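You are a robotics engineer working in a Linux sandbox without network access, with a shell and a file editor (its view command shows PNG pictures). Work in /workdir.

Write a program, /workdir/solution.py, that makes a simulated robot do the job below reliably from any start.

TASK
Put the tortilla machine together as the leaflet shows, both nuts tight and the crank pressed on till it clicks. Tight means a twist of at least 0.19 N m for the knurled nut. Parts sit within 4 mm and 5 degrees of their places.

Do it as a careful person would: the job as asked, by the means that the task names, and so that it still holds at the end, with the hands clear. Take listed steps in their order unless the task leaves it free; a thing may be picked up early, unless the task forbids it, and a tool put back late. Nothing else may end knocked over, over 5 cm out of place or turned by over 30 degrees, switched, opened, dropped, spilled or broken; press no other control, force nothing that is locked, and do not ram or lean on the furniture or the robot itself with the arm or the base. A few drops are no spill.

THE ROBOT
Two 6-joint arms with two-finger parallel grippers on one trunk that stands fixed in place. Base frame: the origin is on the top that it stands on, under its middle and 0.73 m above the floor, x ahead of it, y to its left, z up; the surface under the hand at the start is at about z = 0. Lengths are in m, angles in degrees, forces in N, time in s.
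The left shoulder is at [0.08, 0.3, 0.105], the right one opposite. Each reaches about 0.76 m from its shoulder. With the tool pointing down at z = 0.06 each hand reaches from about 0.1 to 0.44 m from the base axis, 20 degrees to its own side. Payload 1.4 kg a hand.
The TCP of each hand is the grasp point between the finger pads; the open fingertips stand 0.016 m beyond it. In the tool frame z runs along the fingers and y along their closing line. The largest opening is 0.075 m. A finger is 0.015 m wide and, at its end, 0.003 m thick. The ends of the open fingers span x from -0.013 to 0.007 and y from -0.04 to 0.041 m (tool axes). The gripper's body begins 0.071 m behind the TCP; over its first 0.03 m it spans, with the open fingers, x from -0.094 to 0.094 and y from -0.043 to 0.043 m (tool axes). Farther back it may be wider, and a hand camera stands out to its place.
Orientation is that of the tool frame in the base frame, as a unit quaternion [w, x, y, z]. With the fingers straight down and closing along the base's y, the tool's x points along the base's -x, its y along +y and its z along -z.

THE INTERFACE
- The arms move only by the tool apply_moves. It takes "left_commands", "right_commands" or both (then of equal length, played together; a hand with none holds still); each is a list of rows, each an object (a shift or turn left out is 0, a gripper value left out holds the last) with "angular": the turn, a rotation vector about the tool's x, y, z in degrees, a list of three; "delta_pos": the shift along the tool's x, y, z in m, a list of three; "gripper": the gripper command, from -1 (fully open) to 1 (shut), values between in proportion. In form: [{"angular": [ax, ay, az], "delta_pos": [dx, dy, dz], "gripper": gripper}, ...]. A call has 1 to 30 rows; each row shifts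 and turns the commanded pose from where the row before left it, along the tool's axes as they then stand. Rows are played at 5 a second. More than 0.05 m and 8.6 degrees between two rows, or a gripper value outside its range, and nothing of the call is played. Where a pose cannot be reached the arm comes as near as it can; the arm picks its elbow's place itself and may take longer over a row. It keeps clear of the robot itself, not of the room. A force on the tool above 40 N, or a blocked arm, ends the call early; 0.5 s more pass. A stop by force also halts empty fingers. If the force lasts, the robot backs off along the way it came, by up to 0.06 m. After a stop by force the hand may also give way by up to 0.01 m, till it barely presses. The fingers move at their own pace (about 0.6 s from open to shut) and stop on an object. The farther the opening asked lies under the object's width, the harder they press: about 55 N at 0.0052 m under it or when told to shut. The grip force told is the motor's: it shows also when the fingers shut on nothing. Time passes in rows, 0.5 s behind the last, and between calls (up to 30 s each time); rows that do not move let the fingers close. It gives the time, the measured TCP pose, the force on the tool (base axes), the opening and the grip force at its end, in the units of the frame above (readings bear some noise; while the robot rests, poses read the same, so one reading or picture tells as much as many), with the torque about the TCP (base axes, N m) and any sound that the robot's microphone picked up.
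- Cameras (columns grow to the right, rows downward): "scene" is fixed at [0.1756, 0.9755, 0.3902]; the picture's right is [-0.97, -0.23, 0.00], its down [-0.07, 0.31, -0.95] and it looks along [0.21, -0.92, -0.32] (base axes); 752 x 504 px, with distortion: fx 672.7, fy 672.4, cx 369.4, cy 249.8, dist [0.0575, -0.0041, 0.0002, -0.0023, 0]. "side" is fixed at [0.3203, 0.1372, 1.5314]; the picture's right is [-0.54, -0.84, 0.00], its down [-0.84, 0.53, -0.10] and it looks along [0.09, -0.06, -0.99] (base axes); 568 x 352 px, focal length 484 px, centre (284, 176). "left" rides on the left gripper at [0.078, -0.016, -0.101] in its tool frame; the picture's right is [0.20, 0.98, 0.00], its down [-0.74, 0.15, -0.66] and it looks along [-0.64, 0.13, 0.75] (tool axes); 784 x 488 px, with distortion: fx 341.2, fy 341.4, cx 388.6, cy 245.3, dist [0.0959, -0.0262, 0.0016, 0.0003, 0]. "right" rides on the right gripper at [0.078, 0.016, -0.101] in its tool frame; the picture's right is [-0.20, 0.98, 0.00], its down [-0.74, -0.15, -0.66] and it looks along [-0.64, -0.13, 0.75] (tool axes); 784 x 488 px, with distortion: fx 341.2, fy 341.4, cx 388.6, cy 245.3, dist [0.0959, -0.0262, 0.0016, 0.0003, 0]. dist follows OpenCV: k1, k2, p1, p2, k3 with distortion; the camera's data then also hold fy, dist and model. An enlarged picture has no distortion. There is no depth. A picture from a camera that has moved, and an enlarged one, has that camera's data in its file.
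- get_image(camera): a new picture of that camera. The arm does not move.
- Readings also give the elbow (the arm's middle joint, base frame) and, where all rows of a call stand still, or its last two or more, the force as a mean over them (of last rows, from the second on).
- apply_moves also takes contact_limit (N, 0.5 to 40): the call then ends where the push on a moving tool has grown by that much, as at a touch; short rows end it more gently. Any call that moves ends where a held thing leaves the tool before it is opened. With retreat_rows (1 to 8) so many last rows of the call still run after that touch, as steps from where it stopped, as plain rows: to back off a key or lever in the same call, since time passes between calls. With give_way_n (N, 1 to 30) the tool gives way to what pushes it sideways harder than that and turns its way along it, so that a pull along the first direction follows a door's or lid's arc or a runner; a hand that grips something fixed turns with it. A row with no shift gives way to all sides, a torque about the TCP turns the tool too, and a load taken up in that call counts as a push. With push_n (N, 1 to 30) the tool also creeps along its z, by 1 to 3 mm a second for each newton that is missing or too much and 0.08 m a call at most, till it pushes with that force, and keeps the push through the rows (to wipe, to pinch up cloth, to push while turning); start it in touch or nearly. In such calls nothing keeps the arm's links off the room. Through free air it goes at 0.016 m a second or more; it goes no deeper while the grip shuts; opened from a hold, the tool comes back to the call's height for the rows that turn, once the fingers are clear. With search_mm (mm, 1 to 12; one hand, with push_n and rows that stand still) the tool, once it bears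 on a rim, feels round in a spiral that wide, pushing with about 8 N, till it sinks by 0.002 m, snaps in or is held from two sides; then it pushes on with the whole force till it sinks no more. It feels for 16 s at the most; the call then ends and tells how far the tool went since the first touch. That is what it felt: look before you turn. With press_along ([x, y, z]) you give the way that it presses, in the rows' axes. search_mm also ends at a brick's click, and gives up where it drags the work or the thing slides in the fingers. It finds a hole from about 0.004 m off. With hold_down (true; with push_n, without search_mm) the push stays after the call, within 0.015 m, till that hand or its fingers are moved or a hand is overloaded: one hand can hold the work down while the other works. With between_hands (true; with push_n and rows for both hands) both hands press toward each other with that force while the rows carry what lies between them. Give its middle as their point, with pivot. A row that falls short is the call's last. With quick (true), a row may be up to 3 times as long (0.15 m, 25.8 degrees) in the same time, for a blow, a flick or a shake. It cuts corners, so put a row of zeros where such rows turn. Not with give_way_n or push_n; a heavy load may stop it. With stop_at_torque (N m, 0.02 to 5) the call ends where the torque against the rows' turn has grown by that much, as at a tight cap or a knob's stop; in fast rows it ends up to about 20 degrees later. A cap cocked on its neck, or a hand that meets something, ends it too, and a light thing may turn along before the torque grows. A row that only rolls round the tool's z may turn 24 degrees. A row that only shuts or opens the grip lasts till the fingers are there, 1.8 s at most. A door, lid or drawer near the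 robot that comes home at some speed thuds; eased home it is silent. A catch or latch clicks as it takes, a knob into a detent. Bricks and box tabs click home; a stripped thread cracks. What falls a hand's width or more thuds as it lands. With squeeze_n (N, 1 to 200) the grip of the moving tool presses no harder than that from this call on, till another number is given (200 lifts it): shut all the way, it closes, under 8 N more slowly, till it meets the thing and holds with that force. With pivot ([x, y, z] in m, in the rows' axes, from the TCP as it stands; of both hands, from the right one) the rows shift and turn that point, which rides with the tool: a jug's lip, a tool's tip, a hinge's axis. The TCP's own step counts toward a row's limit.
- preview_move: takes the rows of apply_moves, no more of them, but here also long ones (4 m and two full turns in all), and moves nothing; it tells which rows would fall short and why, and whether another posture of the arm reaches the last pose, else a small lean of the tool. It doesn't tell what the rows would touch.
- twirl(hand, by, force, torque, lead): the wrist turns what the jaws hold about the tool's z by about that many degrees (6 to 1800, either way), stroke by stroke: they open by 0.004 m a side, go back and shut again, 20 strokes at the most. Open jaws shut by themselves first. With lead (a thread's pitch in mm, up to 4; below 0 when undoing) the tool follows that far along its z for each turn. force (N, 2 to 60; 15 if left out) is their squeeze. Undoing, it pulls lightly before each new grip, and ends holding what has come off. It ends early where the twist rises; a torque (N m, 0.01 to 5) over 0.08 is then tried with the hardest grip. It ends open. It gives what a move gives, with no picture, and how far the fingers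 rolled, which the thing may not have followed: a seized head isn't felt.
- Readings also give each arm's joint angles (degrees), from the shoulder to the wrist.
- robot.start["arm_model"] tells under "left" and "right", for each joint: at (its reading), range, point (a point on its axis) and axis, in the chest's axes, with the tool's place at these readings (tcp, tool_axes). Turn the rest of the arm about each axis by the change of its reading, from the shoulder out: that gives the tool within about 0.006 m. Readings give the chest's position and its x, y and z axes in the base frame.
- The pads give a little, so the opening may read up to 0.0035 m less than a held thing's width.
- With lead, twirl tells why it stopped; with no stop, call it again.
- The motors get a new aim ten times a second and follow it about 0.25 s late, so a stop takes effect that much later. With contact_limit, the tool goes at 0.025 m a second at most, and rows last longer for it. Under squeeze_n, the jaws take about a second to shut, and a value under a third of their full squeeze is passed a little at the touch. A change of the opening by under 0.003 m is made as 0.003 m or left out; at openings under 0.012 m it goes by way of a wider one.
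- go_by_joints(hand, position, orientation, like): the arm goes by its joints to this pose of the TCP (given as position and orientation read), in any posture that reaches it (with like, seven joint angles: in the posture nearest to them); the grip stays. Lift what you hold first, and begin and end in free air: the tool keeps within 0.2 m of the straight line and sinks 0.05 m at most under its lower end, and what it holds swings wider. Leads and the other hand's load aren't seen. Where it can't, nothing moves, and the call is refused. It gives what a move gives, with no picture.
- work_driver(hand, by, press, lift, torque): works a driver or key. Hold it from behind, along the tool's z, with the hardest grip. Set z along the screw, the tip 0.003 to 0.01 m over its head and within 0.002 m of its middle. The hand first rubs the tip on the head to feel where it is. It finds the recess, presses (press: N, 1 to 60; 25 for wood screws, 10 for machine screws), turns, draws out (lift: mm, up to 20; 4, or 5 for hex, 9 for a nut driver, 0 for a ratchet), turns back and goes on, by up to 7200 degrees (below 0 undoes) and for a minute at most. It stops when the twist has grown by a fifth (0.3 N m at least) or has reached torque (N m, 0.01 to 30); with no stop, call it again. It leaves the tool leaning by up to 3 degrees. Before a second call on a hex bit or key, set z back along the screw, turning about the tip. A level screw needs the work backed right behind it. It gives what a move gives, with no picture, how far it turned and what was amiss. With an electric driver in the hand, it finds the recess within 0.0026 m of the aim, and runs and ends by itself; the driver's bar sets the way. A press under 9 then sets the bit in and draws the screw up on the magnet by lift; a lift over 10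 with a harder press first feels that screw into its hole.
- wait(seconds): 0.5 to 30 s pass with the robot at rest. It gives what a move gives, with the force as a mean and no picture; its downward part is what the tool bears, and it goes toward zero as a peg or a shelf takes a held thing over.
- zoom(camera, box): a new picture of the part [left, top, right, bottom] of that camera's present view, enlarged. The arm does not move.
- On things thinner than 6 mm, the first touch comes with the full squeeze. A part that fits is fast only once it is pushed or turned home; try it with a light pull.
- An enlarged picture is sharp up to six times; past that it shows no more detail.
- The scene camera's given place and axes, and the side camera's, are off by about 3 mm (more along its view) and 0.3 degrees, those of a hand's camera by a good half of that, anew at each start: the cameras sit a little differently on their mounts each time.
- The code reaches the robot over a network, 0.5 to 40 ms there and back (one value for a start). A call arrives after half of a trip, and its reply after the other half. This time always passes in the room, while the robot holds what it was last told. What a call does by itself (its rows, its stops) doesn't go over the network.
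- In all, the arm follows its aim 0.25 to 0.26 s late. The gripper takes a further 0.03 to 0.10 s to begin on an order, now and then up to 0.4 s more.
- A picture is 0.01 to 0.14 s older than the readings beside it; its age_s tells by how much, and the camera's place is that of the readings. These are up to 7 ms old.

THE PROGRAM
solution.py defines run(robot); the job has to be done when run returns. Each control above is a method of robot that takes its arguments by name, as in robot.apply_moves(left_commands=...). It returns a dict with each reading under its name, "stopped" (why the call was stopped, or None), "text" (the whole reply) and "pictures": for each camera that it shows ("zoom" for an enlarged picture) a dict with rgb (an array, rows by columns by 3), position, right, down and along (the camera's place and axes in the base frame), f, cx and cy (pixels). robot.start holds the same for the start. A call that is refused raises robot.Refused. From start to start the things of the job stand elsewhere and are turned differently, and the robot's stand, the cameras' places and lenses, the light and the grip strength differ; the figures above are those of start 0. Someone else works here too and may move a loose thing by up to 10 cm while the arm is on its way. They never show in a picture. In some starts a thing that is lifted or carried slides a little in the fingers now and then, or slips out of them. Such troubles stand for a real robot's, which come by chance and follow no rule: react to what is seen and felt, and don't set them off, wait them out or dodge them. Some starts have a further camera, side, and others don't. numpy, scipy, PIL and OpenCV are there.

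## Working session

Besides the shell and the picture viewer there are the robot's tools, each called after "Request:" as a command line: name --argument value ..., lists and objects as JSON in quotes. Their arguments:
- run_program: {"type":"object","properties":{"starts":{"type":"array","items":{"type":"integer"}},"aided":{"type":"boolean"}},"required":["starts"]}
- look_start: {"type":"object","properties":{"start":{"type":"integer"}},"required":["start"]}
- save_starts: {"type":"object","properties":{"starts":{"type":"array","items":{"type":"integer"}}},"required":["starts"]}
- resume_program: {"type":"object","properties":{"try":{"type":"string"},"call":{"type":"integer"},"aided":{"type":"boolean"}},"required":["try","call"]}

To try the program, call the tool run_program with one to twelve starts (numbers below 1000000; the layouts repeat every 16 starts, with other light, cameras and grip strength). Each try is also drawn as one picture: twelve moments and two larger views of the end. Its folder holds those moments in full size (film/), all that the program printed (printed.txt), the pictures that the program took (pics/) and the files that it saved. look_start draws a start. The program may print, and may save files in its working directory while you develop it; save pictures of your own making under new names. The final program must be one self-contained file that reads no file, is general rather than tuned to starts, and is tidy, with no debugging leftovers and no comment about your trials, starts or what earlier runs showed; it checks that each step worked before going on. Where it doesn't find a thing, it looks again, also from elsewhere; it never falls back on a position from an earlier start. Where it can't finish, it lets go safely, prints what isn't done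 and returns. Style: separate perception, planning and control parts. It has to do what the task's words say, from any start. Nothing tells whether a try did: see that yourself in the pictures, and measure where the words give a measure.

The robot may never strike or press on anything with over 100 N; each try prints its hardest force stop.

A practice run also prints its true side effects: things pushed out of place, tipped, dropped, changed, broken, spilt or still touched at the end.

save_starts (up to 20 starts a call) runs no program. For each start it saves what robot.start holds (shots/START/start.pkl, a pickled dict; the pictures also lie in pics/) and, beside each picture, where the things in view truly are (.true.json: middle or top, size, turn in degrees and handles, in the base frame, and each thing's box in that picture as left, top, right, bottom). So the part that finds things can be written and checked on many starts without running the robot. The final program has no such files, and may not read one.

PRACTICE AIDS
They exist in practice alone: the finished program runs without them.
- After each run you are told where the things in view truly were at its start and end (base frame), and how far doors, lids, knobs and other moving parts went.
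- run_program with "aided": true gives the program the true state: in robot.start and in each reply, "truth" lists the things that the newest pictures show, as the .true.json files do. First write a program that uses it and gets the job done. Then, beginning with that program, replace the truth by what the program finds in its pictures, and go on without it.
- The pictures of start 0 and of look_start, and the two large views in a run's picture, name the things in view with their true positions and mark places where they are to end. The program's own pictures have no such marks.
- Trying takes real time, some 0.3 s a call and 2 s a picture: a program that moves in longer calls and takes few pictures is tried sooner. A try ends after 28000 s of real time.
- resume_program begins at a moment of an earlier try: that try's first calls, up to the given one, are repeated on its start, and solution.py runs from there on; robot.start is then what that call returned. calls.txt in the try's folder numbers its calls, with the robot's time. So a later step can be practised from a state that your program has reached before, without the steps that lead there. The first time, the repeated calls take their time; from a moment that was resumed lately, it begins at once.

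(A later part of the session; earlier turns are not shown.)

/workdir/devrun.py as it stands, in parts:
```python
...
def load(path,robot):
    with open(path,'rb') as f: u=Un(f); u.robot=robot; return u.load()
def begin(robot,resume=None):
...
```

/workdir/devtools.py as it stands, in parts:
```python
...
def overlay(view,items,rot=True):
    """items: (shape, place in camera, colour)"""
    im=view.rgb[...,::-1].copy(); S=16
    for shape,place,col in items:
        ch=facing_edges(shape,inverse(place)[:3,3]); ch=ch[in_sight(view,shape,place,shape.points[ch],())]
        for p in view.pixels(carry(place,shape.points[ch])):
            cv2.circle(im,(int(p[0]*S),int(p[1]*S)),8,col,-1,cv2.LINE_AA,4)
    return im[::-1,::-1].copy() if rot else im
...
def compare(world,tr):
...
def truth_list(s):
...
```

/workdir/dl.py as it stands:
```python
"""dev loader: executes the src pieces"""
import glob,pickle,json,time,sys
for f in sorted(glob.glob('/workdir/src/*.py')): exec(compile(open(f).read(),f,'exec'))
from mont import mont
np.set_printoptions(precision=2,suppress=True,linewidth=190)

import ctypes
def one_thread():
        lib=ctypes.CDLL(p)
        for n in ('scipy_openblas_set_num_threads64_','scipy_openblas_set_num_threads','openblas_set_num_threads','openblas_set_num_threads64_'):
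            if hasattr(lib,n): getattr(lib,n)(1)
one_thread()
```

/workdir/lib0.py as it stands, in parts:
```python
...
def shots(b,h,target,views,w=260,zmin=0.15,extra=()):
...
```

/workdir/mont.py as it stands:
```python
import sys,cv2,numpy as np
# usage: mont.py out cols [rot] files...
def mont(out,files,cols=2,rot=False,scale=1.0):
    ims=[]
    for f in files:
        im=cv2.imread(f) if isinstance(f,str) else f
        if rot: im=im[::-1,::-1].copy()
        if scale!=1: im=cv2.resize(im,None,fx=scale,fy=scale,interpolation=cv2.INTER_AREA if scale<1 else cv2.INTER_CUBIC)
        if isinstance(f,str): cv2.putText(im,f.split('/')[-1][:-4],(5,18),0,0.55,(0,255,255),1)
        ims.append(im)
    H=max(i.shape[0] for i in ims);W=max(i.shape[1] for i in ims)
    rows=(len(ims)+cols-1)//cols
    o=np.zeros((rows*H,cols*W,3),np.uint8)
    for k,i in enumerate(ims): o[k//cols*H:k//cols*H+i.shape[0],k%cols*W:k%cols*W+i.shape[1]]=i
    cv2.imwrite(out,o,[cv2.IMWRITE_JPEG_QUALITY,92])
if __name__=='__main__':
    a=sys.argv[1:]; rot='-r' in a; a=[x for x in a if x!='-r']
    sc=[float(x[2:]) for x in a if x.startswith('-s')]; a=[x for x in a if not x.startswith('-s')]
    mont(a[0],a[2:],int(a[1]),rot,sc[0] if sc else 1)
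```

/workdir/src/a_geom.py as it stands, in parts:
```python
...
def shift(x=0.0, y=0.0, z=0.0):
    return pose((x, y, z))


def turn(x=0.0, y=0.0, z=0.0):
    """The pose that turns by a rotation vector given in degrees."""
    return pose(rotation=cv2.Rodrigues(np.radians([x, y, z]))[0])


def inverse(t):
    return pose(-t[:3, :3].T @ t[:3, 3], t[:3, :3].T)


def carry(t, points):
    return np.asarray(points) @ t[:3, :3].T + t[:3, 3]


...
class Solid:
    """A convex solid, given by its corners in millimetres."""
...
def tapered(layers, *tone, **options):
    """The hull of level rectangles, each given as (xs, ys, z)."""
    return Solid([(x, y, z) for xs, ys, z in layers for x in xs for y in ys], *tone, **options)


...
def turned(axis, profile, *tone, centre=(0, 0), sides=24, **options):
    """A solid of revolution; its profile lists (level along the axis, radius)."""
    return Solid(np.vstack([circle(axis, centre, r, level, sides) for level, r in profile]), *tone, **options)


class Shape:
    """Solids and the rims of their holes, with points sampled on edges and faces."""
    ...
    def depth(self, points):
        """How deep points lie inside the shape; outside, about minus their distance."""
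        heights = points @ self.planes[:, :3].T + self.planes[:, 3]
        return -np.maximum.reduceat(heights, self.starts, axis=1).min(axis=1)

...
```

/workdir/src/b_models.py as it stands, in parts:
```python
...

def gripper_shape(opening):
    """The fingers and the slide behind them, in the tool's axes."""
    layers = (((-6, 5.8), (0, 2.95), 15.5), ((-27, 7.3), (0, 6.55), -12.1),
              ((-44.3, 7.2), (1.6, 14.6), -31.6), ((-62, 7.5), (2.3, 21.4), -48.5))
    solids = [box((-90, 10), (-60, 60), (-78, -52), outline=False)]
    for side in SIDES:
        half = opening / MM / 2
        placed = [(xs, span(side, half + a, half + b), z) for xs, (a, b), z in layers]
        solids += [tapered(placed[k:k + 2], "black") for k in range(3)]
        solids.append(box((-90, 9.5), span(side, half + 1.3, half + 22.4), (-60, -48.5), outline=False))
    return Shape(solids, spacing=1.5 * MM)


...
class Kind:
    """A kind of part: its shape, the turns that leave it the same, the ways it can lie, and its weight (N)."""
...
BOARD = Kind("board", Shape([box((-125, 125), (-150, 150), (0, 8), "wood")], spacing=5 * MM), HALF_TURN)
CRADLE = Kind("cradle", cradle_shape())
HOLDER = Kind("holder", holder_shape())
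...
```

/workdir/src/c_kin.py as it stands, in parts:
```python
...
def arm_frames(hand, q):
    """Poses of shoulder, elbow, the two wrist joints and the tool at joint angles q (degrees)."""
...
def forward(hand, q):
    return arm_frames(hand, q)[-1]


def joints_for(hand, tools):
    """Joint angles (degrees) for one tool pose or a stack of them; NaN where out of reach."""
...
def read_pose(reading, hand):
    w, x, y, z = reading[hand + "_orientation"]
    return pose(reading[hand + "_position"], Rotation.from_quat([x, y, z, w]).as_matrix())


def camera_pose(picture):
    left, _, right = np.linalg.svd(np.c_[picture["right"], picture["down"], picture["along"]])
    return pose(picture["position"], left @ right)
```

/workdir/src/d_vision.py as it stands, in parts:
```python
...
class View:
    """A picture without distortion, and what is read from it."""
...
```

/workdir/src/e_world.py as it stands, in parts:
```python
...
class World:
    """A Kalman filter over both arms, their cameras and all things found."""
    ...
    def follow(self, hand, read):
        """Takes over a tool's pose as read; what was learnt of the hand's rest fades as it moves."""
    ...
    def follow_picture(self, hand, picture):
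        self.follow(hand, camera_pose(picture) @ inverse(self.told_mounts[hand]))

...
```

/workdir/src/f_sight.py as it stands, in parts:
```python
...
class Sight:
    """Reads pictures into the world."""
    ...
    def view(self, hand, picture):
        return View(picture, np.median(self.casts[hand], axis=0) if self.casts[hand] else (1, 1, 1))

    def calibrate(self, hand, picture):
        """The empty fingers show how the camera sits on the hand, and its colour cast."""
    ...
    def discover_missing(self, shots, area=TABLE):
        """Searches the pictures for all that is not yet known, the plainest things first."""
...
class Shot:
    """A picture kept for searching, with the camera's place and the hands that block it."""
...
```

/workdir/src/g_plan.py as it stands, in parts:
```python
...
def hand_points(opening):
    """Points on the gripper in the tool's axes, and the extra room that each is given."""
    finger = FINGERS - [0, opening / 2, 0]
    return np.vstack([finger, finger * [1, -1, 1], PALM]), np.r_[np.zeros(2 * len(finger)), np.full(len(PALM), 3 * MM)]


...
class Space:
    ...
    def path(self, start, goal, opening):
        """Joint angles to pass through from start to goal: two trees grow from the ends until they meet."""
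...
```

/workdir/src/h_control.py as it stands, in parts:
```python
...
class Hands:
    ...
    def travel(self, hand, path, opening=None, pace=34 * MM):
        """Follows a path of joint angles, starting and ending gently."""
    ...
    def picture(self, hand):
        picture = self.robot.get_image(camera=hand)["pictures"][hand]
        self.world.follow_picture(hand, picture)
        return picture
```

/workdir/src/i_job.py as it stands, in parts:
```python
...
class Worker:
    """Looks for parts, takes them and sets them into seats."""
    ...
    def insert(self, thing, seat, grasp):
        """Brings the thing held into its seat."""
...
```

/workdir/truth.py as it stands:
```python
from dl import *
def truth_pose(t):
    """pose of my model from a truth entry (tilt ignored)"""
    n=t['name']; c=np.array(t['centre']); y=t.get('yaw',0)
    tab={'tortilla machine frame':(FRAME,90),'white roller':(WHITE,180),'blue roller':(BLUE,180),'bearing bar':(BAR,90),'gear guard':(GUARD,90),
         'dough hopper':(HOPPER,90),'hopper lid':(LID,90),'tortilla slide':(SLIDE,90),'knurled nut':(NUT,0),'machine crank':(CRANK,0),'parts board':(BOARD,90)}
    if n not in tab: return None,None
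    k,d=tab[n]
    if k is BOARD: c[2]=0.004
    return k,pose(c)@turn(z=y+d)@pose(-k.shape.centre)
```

```bash
cd /workdir; cat > t25.py <<'E'
"""offline survey from a run's pictures"""
from devtools import *
import resource,dl
from PIL import Image
def run_pics(run,hand=None):
    out=[]
    for f in sorted(glob.glob(f'runs/{run}/pics/*.json')):
        if 'true' in f: continue
        j=json.load(open(f)); j['rgb']=np.array(Image.open(f[:-4]+'png').convert('RGB')); out.append((f.split('/')[-1][:-5],j))
    return out
if __name__=='__main__':
    run=sys.argv[1]; s=int(run.split('start')[1]); P=run_pics(run)
    print([n for n,_ in P][:26]); print({k:v for k,v in P[5][1].items() if k!='rgb'})
E
python t25.py 020_start3; ls runs/020_start3/pics | sed -n 9,20p
```

```text
['000_left', '000_right', '000_scene', '000_side', '005_left', '008_left', '010_left', '012_left', '015_left', '017_left', '019_left', '022_left', '024_right', '027_right', '029_right', '031_right', '034_right', '036_right', '038_right', '041_right', '044_left', '046_left', '052_left', '055_left', '057_left', '067_left']
{'position': [0.1144, 0.1761, 0.2874], 'right': [0.751, 0.6588, -0.044], 'down': [0.4146, -0.4188, 0.8079], 'along': [0.5138, -0.625, -0.5878], 'f': 341.2, 'cx': 388.6, 'cy': 245.3, 'fy': 341.4, 'dist': [0.0959, -0.0262, 0.0016, 0.0003, 0], 'model': 'radial', 'age_s': 0.03}
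005_left.json
005_left.png
008_left.json
008_left.png
010_left.json
010_left.png
012_left.json
012_left.png
015_left.json
015_left.png
017_left.json
017_left.png
```

```bash
cd /workdir; sed -n '1,8p;32,38p' runs/020_start3/calls.txt | cut -c1-150; cat >> t25.py <<'E'
    st=pickle.load(open(f'shots/{s%16}/start.pkl','rb')); t0=time.process_time()
    w=World(st); si=Sight(w,st); shots=[]
    for n,p in P[4:20]:
        h=n.split('_')[1]; w.follow_picture(h,p); w.tools[h].opening=0.0
        if h=='right': w.follow('left',forward('left',Worker.PARK))
        else: w.follow('right',forward('right',Worker.PARK))
        si.calibrate(h,p); shots.append(Shot(si,h,si.view(h,p)))
    print('mem',resource.getrusage(0).ru_maxrss/1e3)
    si.discover_missing(shots)
    print('%.0fs'%(time.process_time()-t0),compare(w,truth_list(s)),'mem',resource.getrusage(0).ru_maxrss/1e3)
E
sed -i '/print(\[n for n/d' t25.py; python t25.py 020_start3
```

```text
1 3.8 s apply_moves
2 7.5 s apply_moves
3 11.3 s apply_moves
4 11.3 s get_image
5 13.2 s apply_moves
6 13.2 s get_image
7 15.2 s apply_moves
8 15.2 s get_image
32 42.4 s get_image
33 44.2 s apply_moves
34 44.2 s get_image
35 80.4 s apply_moves
36 80.5 s get_image
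37 82.2 s apply_moves
38 82.2 s get_image
mem 352.576
48s frame [-1  2 -1] 0; whit [0 2 1] 0; blue [0 2 1] 0; bar [1 2 0] 1; bar [0 1 0] 1; guard [1 1 0] 0; hopper [-3 -2  0] 1; lid [-10  -1   1] 2; slide [-6  6  4] 0; nut [ 0  2 -1] 0; nut [ 0  2 -1] 0; crank [-5 -2  2] 1; board [-4 -2  0] 0; board [0 2 0] 0 mem 716.412
```

```bash
cd /workdir; python - <<'E'
p='/workdir/src/b_models.py'; s=open(p).read()
s=s.replace('''def gripper_shape(opening):''','''def rack_shape():
    """The towel rack on the wall behind the table: four arms, two with cloths; origin under its hinge."""
    solids = []
    for z, bearing, cloth in ((250, 143.2, 55), (280, 175, None), (310, 211.5, 105), (340, 111, None)):
        arm = [turned(0, [(15, 5.5), (392, 5.5)], "steel", centre=(0, z), sides=12),
               turned(0, [(391, 5), (397, 9), (403, 9), (409, 4)], "black", centre=(0, z), sides=12)]
        if cloth:
            arm.append(tapered([((110, 350), (-9, 9), z + 9), ((100, 360), (-28, 28), cloth)], outline=False))
        solids += [Solid(carry(turn(z=bearing), part.corners / MM), part.tone, part.outline) for part in arm]
    return Shape(solids, spacing=4 * MM)


def gripper_shape(opening):''')
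s=s.replace('''CRADLE = Kind(''','''RACK = Kind("towel rack", rack_shape())
CRADLE = Kind(''')
open(p,'w').write(s)
E
cat > t26.py <<'E'
from t25 import *
run=sys.argv[1]; s=int(run.split('start')[1]); P=run_pics(run)
st=pickle.load(open(f'shots/{s%16}/start.pkl','rb')); fy=[t for t in truth_list(s) if 'frame' in t['name']][0]['centre'][1]
R=shift(0.856,fy-0.368); ims=[]
for n,p in [P[k] for k in (1,2,3,6,14,15,16,17,18)]:
    v=View(p); ims.append(cv2.resize(overlay(v,[(RACK.shape,inverse(camera_pose(p))@R,(0,255,0))],rot='left' in n or 'right' in n),(784,488)))
mont('v/a.jpg',ims,3,scale=0.7)
E
python t26.py 020_start3
```

```text
(no output)
```

View /workdir/v/a.jpg

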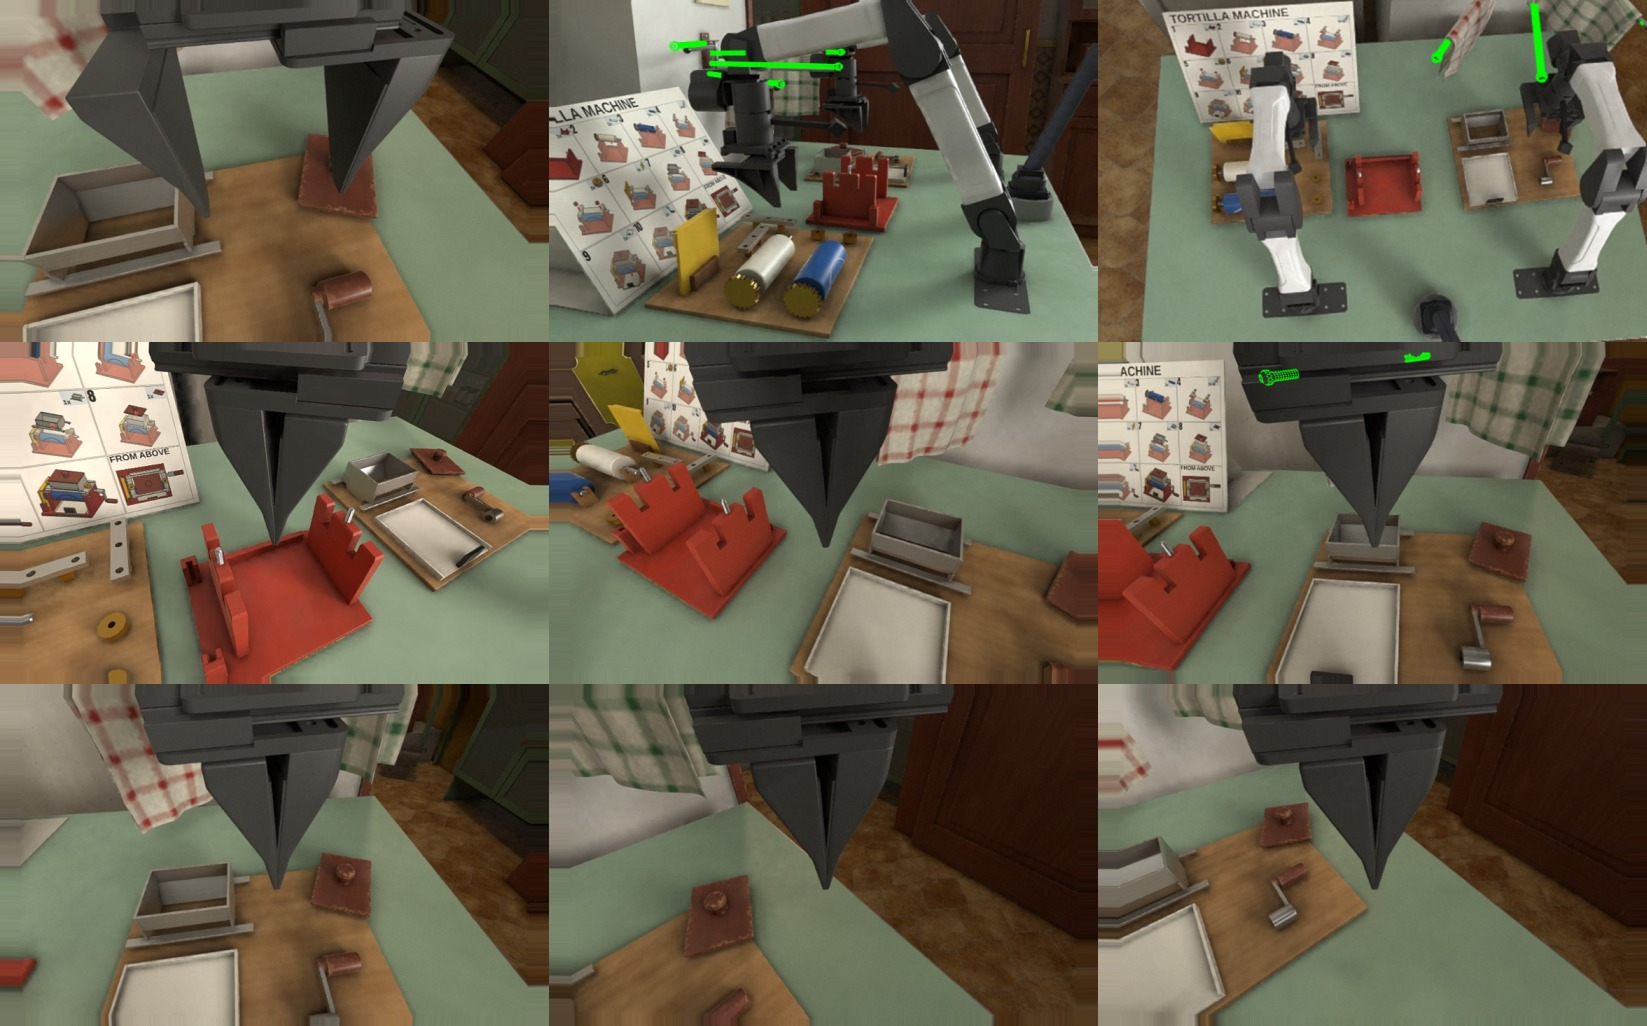

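```bash
cd /workdir; cat > t27.py <<'E'
from devtools import *
W=Shape([box((-30, 74), (-35, 35), (-35, 35)), turned(2,[(-30,29),(95,29)],centre=(74,0))]); WP=np.vstack([W.points,W.spots])
FA=Shape([tapered([((0,60),(-35,35),-35),((0,245),(-30,30),30),((0,245),(-30,30),90)])]); FP=np.vstack([FA.points,FA.spots])
def clear(q,R):
    F=arm_frames('right',q); out=[]
    for P in (carry(F[2],WP),carry(F[4],hand_points(0.075)[0]),carry(F[1],FP)): out.append(-RACK.shape.depth(carry(inverse(R),P)).max())
    return np.array(out)*1e3
for s in range(16):
    st=pickle.load(open(f'shots/{s}/start.pkl','rb')); fy=[t for t in truth_list(s) if 'frame' in t['name']][0]['centre'][1]
    R=shift(0.856,fy-0.368); q=joints_for('right',read_pose(st,'right'))
    a=np.r_[q[0],-2,88,82,90,0]
    T=forward('right',q); b=joints_for('right',shift(-0.1,0,0.01)@T)
    print(s,fy,q.round(),clear(q,R).round(),'old',np.min([clear(x,R) for x in np.linspace(q,a,20)],0).round(),np.min([clear(x,R) for x in np.linspace(a,Worker.PARK,20)],0).round(),'back',np.min([clear(x,R) for x in np.linspace(q,b,20)],0).round(),
      'outlooks',np.min([clear(x,R) for x in Worker.OUTLOOKS],0).round(), 'left',joints_for('left',read_pose(st,'left')).round())
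for q in ([0,-35,105,50,90,0],[0,-40,115,50,90,0],[0,-45,120,50,90,0],[0,-50,130,45,90,0]):
    F=arm_frames('right',np.array(q,float)); print(q,[f[:3,3].round(3) for f in F[1:]],carry(F[4],[[0.078,0,-0.101]]).round(3))
E
python t27.py
```

```text
0 0.045 [12. 26. 74. 82. 90. 12.] [25. 29. 48.] old [25. 20. 48.] [ 73.  44. 152.] back [25. 29. 48.] outlooks [ 50.  17. 111.] left [ 0. 26. 76. 79. 90.  0.]
1 0.045 [12. 26. 74. 83. 90. 12.] [25. 29. 48.] old [25. 21. 48.] [ 73.  44. 152.] back [25. 29. 48.] outlooks [ 50.  17. 111.] left [ 0. 26. 76. 79. 90.  0.]
2 0.145 [ 0. 27. 74. 82. 90.  0.] [62. 52. 81.] old [62. 45. 81.] [ 99.  61. 154.] back [62. 52. 81.] outlooks [ 79.  30. 123.] left [-58.  22.  81.  76.  90. -58.]
3 0.095 [ 0. 27. 74. 82. 90.  0.] [15. 20. 46.] old [15. 17. 46.] [ 87.  48. 146.] back [15. 20. 46.] outlooks [ 53.  20. 113.] left [ 0. 26. 77. 79. 90.  0.]
4 -0.005 [ 0. 26. 74. 81. 90.  0.] [-2.  4. 38.] old [-2.  3. 38.] [ 74.  47. 153.] back [-2.  3. 38.] outlooks [ 68.  18. 115.] left [ 0. 26. 77. 78. 90.  0.]
5 0.045 [12. 26. 74. 82. 90. 12.] [25. 29. 48.] old [25. 20. 48.] [ 73.  44. 152.] back [25. 29. 48.] outlooks [ 50.  17. 111.] left [ 0. 26. 77. 79. 90.  0.]
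6 -0.055 [ 0. 27. 74. 82. 90.  0.] [44. 50. 63.] old [44. 33. 63.] [ 78.  51. 157.] back [44. 50. 63.] outlooks [ 83.  45. 123.] left [ 0. 26. 79. 77. 90.  0.]
7 0.045 [12. 26. 74. 82. 90. 13.] [25. 29. 47.] old [25. 20. 47.] [ 73.  44. 152.] back [25. 29. 47.] outlooks [ 50.  17. 111.] left [ 0. 26. 77. 79. 90.  0.]
8 0.045 [12. 26. 74. 82. 90. 12.] [25. 29. 47.] old [25. 21. 47.] [ 73.  44. 152.] back [25. 29. 47.] outlooks [ 50.  17. 111.] left [ 0. 26. 77. 79. 90.  0.]
9 0.045 [12. 26. 74. 82. 90. 12.] [24. 29. 47.] old [24. 21. 47.] [ 73.  44. 152.] back [24. 29. 47.] outlooks [ 50.  17. 111.] left [ 0. 26. 78. 77. 90.  0.]
10 0.045 [12. 26. 74. 81. 90. 12.] [25. 29. 47.] old [25. 20. 47.] [ 73.  44. 152.] back [25. 29. 47.] outlooks [ 50.  17. 111.] left [ 0. 26. 77. 79. 90.  0.]
11 0.145 [ 0. 27. 73. 82. 90.  1.] [63. 53. 82.] old [63. 46. 82.] [ 99.  61. 154.] back [63. 53. 82.] outlooks [ 79.  30. 123.] left [ 0. 26. 76. 79. 90.  0.]
12 0.145 [ 0. 27. 74. 82. 90.  0.] [62. 52. 81.] old [62. 45. 81.] [ 99.  61. 154.] back [62. 52. 81.] outlooks [ 79.  30. 123.] left [ 0. 26. 77. 79. 90.  0.]
13 0.045 [12. 26. 74. 82. 90. 12.] [25. 29. 47.] old [25. 20. 47.] [ 73.  44. 152.] back [25. 29. 47.] outlooks [ 50.  17. 111.] left [ 0. 26. 77. 78. 90.  0.]
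14 -0.055 [ 0. 26. 74. 82. 90.  1.] [45. 51. 64.] old [45. 33. 64.] [ 78.  51. 157.] back [45. 51. 64.] outlooks [ 83.  45. 123.] left [ 0. 26. 79. 78. 90.  0.]
15 -0.005 [ 0. 26. 73. 82. 90.  0.] [-2.  4. 41.] old [-2.  3. 41.] [ 74.  47. 153.] back [-2.  3. 41.] outlooks [ 68.  18. 115.] left [ 0. 26. 76. 79. 90.  0.]
[0, -35, 105, 50, 90, 0] [array([-0.07, -0.3 ,  0.32]), array([ 0.14, -0.3 ,  0.46]), array([ 0.2 , -0.3 ,  0.42]), array([ 0.32, -0.3 ,  0.3 ])] [[ 0.2  -0.3   0.29]]
[0, -40, 115, 50, 90, 0] [array([-0.09, -0.3 ,  0.31]), array([ 0.13, -0.3 ,  0.43]), array([ 0.19, -0.3 ,  0.39]), array([ 0.3 , -0.3 ,  0.26])] [[ 0.18 -0.3   0.25]]
[0, -45, 120, 50, 90, 0] [array([-0.11, -0.3 ,  0.29]), array([ 0.11, -0.3 ,  0.41]), array([ 0.17, -0.3 ,  0.37]), array([ 0.29, -0.3 ,  0.24])] [[ 0.16 -0.3   0.23]]
[0, -50, 130, 45, 90, 0] [array([-0.12, -0.3 ,  0.28]), array([ 0.11, -0.3 ,  0.38]), array([ 0.17, -0.3 ,  0.33]), array([ 0.28, -0.3 ,  0.2 ])] [[ 0.15 -0.3   0.2 ]]
```

```bash
cd /workdir; cp solution.py sol_020.py; cat > solution.py <<'E'
import sys; sys.path.insert(0,'/workdir')
from devrun import *
@guarded
def run(robot):
    job=begin(robot)
    for hand, tool in job.world.tools.items():
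        job.hands.travel(hand, [np.r_[tool.q[0], -2, 88, 82, 90, 0], job.PARK], 0.0)
    for hand,qs in (('left',[[45,-30,85,65,90,0]]),('right',[[-20,-30,85,65,90,0],[15,-30,85,65,90,0]])):
        for q in qs:
            job.hands.travel(hand,[np.array(q,float)]); job.hands.picture(hand)
        job.hands.travel(hand,[job.PARK])
E
python - <<'E'
import sys; sys.path.insert(0,'/workdir')
from dl import *
for h,q in (('left',[45,-30,85,65,90,0]),('right',[15,-30,85,65,90,0])):
    F=arm_frames(h,np.array(q,float)); print(q,[f[:3,3].round(3) for f in F[1:]],carry(F[4],[[0.078,0,-0.101]]).round(3))
E
```

```text
[45, -30, 85, 65, 90, 0] [array([-0.02,  0.38,  0.33]), array([0.1 , 0.26, 0.52]), array([0.14, 0.22, 0.49]), array([0.23, 0.13, 0.36])] [[0.14 0.22 0.35]]
[15, -30, 85, 65, 90, 0] [array([-0.05, -0.33,  0.33]), array([ 0.11, -0.29,  0.52]), array([ 0.17, -0.27,  0.49]), array([ 0.29, -0.24,  0.36])] [[ 0.17 -0.27  0.35]]
```

Request:
run_program --starts '[2,4,6,9]'

```text
start 2: the program ran to its end; ended at 23 s after 10 calls; force stops 0; side effects: none; picture: runs/021_start2/film.png
truly, at the start (base frame, m): tortilla machine frame middle [0.325, 0.145, 0.062], turned -90.0 degrees; white roller middle [0.375, 0.453, 0.035], turned -180.0 degrees; blue roller middle [0.295, 0.464, 0.035], turned -180.0 degrees; bearing bar middle [0.44, 0.34, 0.022], turned -90.0 degrees; bearing bar middle [0.44, 0.288, 0.022], turned -90.0 degrees; gear guard middle [0.469, 0.485, 0.058], turned 0.0 degrees; dough hopper middle [0.439, -0.089, 0.034], turned -85.0 degrees; hopper lid middle [0.515, -0.275, 0.024], turned -19.0 degrees; tortilla slide middle [0.312, -0.092, 0.023], turned -85.0 degrees; knurled nut middle [0.345, 0.3, 0.016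], turned -90.0 degrees; knurled nut middle [0.227, 0.408, 0.008], turned 83.0 degrees; machine crank middle [0.327, -0.249, 0.018], turned 5.0 degrees; parts board middle [0.374, -0.162, 0.004], turned -85.0 degrees; pot cloth middle [0.656, -0.334, 0.222], its own corners [[0.739, -0.252, 0.134], [0.563, -0.382, 0.12], [0.57, -0.412, 0.143], [0.751, -0.277, 0.127]], 14% lying open; parts board middle [0.38, 0.415, 0.02], turned -90.0 degrees; second towel arm middle [0.657, -0.206, 0.28], turned to 77.0 degrees (shut 0.0, open 122.0)
truly, at the end (base frame, m): tortilla machine frame middle [0.325, 0.145, 0.062], turned -90.0 degrees; white roller middle [0.375, 0.453, 0.035], turned -180.0 degrees; blue roller middle [0.295, 0.464, 0.035], turned -180.0 degrees; bearing bar middle [0.44, 0.34, 0.022], turned -90.0 degrees; bearing bar middle [0.44, 0.288, 0.022], turned -90.0 degrees; gear guard middle [0.469, 0.485, 0.058], turned 0.0 degrees; dough hopper middle [0.439, -0.089, 0.034], turned -85.0 degrees; hopper lid middle [0.515, -0.275, 0.024], turned -19.0 degrees; tortilla slide middle [0.312, -0.092, 0.023], turned -85.0 degrees; knurled nut middle [0.345, 0.3, 0.016], turned -90.0 degrees; knurled nut middle [0.227, 0.408, 0.008], turned 83.0 degrees; machine crank middle [0.327, -0.249, 0.018], turned 5.0 degrees; parts board middle [0.38, 0.415, 0.02], turned -90.0 degrees; parts board middle [0.374, -0.162, 0.004], turned -85.0 degrees; tortilla machine leaflet middle [0.619, 0.422, 0.133], turned -90.0 degrees; pot cloth middle [0.656, -0.334, 0.222], its own corners [[0.739, -0.252, 0.134], [0.563, -0.382, 0.12], [0.57, -0.412, 0.143], [0.751, -0.277, 0.127]], 14% lying open
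truly, parts that move: second towel arm turns from 0 (shut) to 122 (open) degrees: 77 at the start, 77 to 77 on the way, 77 at the end; third towel arm turns from 0 (shut) to 122 (open) degrees: 117 at the start, 117 to 117 on the way, 117 at the end

start 4: the program ran to its end; ended at 22 s after 10 calls; force stops 0; side effects: none; picture: runs/021_start4/film.png
truly, at the start (base frame, m): tortilla machine frame middle [0.325, -0.005, 0.062], turned -90.0 degrees; white roller middle [0.375, 0.303, 0.035], turned -180.0 degrees; blue roller middle [0.295, 0.314, 0.035], turned -180.0 degrees; bearing bar middle [0.44, 0.19, 0.022], turned -90.0 degrees; bearing bar middle [0.44, 0.138, 0.022], turned -90.0 degrees; gear guard middle [0.469, 0.335, 0.058], turned 0.0 degrees; dough hopper middle [0.471, -0.251, 0.034], turned -96.0 degrees; hopper lid middle [0.431, -0.46, 0.025], turned 90.0 degrees; tortilla slide middle [0.345, -0.23, 0.023], turned -96.0 degrees; knurled nut middle [0.446, 0.249, 0.016], turned 143.0 degrees; knurled nut middle [0.236, 0.229, 0.008], turned -120.0 degrees; machine crank middle [0.331, -0.387, 0.018], turned -6.0 degrees; parts board middle [0.38, 0.265, 0.02], turned -90.0 degrees; parts board middle [0.393, -0.31, 0.004], turned -96.0 degrees; tortilla machine leaflet middle [0.62, 0.242, 0.133], turned -90.0 degrees; glass cloth middle [0.665, -0.242, 0.151], its own corners [[0.763, -0.305, 0.049], [0.587, -0.167, 0.047], [0.576, -0.179, 0.05], [0.745, -0.32, 0.05]], 13% lying open
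truly, at the end (base frame, m): tortilla machine frame middle [0.325, -0.005, 0.062], turned -90.0 degrees; white roller middle [0.375, 0.303, 0.035], turned -180.0 degrees; blue roller middle [0.295, 0.314, 0.035], turned -180.0 degrees; bearing bar middle [0.44, 0.19, 0.022], turned -90.0 degrees; bearing bar middle [0.44, 0.138, 0.022], turned -90.0 degrees; gear guard middle [0.469, 0.335, 0.058], turned 0.0 degrees; dough hopper middle [0.471, -0.251, 0.034], turned -96.0 degrees; hopper lid middle [0.431, -0.46, 0.025], turned 90.0 degrees; tortilla slide middle [0.345, -0.23, 0.023], turned -96.0 degrees; knurled nut middle [0.236, 0.229, 0.008], turned -120.0 degrees; machine crank middle [0.331, -0.387, 0.018], turned -6.0 degrees; parts board middle [0.393, -0.31, 0.004], turned -96.0 degrees; parts board middle [0.38, 0.265, 0.02], turned -90.0 degrees; pot cloth middle [0.656, -0.484, 0.222], its own corners [[0.739, -0.402, 0.134], [0.563, -0.532, 0.12], [0.57, -0.562, 0.143], [0.751, -0.427, 0.127]], 14% lying open; second towel arm middle [0.657, -0.356, 0.28], turned to 77.0 degrees (shut 0.0, open 122.0); tortilla machine leaflet middle [0.62, 0.242, 0.133], turned -90.0 degrees
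truly, parts that move: second towel arm turns from 0 (shut) to 122 (open) degrees: 77 at the start, 77 to 77 on the way, 77 at the end; third towel arm turns from 0 (shut) to 122 (open) degrees: 117 at the start, 117 to 117 on the way, 117 at the end; lowest towel arm turns from 0 (shut) to 122 (open) degrees: 42 at the start, 42 to 42 on the way, 42 at the end

start 6: the program ran to its end; ended at 22 s after 10 calls; force stops 0; side effects: none; picture: runs/021_start6/film.png
truly, at the start (base frame, m): tortilla machine frame middle [0.325, -0.055, 0.062], turned -90.0 degrees; white roller middle [0.375, 0.253, 0.035], turned -180.0 degrees; blue roller middle [0.295, 0.264, 0.035], turned -180.0 degrees; bearing bar middle [0.44, 0.14, 0.022], turned -90.0 degrees; bearing bar middle [0.463, 0.06, 0.018], turned -37.0 degrees; gear guard middle [0.469, 0.285, 0.058], turned 0.0 degrees; dough hopper middle [0.509, -0.26, 0.033], turned 93.0 degrees; hopper lid middle [0.488, -0.516, 0.025], turned 171.0 degrees; tortilla slide middle [0.353, -0.321, 0.023], turned -82.0 degrees; knurled nut middle [0.428, 0.274, 0.016], turned 168.0 degrees; knurled nut middle [0.289, 0.1, 0.016], turned -90.0 degrees; machine crank middle [0.378, -0.478, 0.018], turned 8.0 degrees; parts board middle [0.38, 0.215, 0.02], turned -90.0 degrees; parts board middle [0.42, -0.388, 0.004], turned -82.0 degrees; tortilla machine leaflet middle [0.623, 0.184, 0.133], turned -90.0 degrees; glass cloth middle [0.665, -0.292, 0.151], its own corners [[0.763, -0.355, 0.049], [0.587, -0.217, 0.047], [0.576, -0.229, 0.05], [0.745, -0.37, 0.05]], 13% lying open
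truly, at the end (base frame, m): tortilla machine frame middle [0.325, -0.055, 0.062], turned -90.0 degrees; white roller middle [0.375, 0.253, 0.035], turned -180.0 degrees; blue roller middle [0.295, 0.264, 0.035], turned -180.0 degrees; bearing bar middle [0.44, 0.14, 0.022], turned -90.0 degrees; bearing bar middle [0.463, 0.06, 0.018], turned -37.0 degrees; gear guard middle [0.469, 0.285, 0.058], turned 0.0 degrees; dough hopper middle [0.509, -0.26, 0.033], turned 93.0 degrees; hopper lid middle [0.488, -0.516, 0.025], turned 171.0 degrees; tortilla slide middle [0.353, -0.321, 0.023], turned -82.0 degrees; knurled nut middle [0.428, 0.274, 0.016], turned 168.0 degrees; knurled nut middle [0.289, 0.1, 0.016], turned -90.0 degrees; machine crank middle [0.378, -0.478, 0.018], turned 8.0 degrees; parts board middle [0.42, -0.388, 0.004], turned -82.0 degrees; parts board middle [0.38, 0.215, 0.02], turned -90.0 degrees; second towel arm middle [0.657, -0.406, 0.28], turned to 77.0 degrees (shut 0.0, open 122.0); pot cloth middle [0.656, -0.534, 0.222], its own corners [[0.739, -0.452, 0.134], [0.563, -0.582, 0.12], [0.57, -0.612, 0.143], [0.751, -0.477, 0.127]], 14% lying open
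truly, parts that move: second towel arm turns from 0 (shut) to 122 (open) degrees: 77 at the start, 77 to 77 on the way, 77 at the end; third towel arm turns from 0 (shut) to 122 (open) degrees: 117 at the start, 117 to 117 on the way, 117 at the end; lowest towel arm turns from 0 (shut) to 122 (open) degrees: 42 at the start, 42 to 42 on the way, 42 at the end

start 9: the program ran to its end; ended at 22 s after 10 calls; force stops 0; side effects: none; picture: runs/021_start9/film.png
truly, at the start (base frame, m): tortilla machine frame middle [0.325, 0.045, 0.062], turned -90.0 degrees; white roller middle [0.375, 0.353, 0.035], turned -180.0 degrees; blue roller middle [0.295, 0.364, 0.035], turned -180.0 degrees; bearing bar middle [0.427, 0.308, 0.022], turned -1.0 degrees; bearing bar middle [0.44, 0.188, 0.022], turned -90.0 degrees; gear guard middle [0.469, 0.385, 0.058], turned 0.0 degrees; dough hopper middle [0.471, -0.13, 0.033], turned 92.0 degrees; hopper lid middle [0.497, -0.362, 0.025], turned 48.0 degrees; tortilla slide middle [0.332, -0.172, 0.023], turned -92.0 degrees; knurled nut middle [0.469, 0.279, 0.016], turned 105.0 degrees; knurled nut middle [0.289, 0.2, 0.016], turned -90.0 degrees; machine crank middle [0.329, -0.33, 0.018], turned -2.0 degrees; parts board middle [0.38, 0.315, 0.02], turned -90.0 degrees; parts board middle [0.386, -0.249, 0.004], turned -92.0 degrees; tortilla machine leaflet middle [0.621, 0.279, 0.133], turned -91.0 degrees; glass cloth middle [0.665, -0.192, 0.151], its own corners [[0.763, -0.255, 0.049], [0.587, -0.117, 0.047], [0.576, -0.129, 0.05], [0.745, -0.27, 0.05]], 13% lying open
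truly, at the end (base frame, m): tortilla machine frame middle [0.325, 0.045, 0.062], turned -90.0 degrees; white roller middle [0.375, 0.353, 0.035], turned -180.0 degrees; blue roller middle [0.295, 0.364, 0.035], turned -180.0 degrees; bearing bar middle [0.427, 0.308, 0.022], turned -1.0 degrees; bearing bar middle [0.44, 0.188, 0.022], turned -90.0 degrees; gear guard middle [0.469, 0.385, 0.058], turned 0.0 degrees; dough hopper middle [0.471, -0.13, 0.033], turned 92.0 degrees; hopper lid middle [0.497, -0.362, 0.025], turned 48.0 degrees; tortilla slide middle [0.332, -0.172, 0.023], turned -92.0 degrees; knurled nut middle [0.469, 0.279, 0.016], turned 105.0 degrees; knurled nut middle [0.289, 0.2, 0.016], turned -90.0 degrees; machine crank middle [0.329, -0.33, 0.018], turned -2.0 degrees; parts board middle [0.38, 0.315, 0.02], turned -90.0 degrees; parts board middle [0.386, -0.249, 0.004], turned -92.0 degrees; tortilla machine leaflet middle [0.621, 0.279, 0.133], turned -91.0 degrees; pot cloth middle [0.656, -0.434, 0.222], its own corners [[0.739, -0.352, 0.134], [0.563, -0.482, 0.12], [0.57, -0.512, 0.143], [0.751, -0.377, 0.127]], 14% lying open
truly, parts that move: second towel arm turns from 0 (shut) to 122 (open) degrees: 77 at the start, 77 to 77 on the way, 77 at the end
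```

```bash
cd /workdir; cat > t26.py <<'E'
from t25 import *
ims=[]
for s in (2,4,6,9):
    P=run_pics('021_start%d'%s); fy=[t for t in truth_list(s) if 'frame' in t['name']][0]['centre'][1]
    R=shift(0.856,fy-0.368)
    for n,p in P[4:]:
        v=View(p); ims.append(overlay(v,[(RACK.shape,inverse(camera_pose(p))@R,(0,255,0))] if s in(2,9) else []))
mont('v/a.jpg',ims,3,scale=0.7)
E
python t26.py
```

```text
(no output)
```

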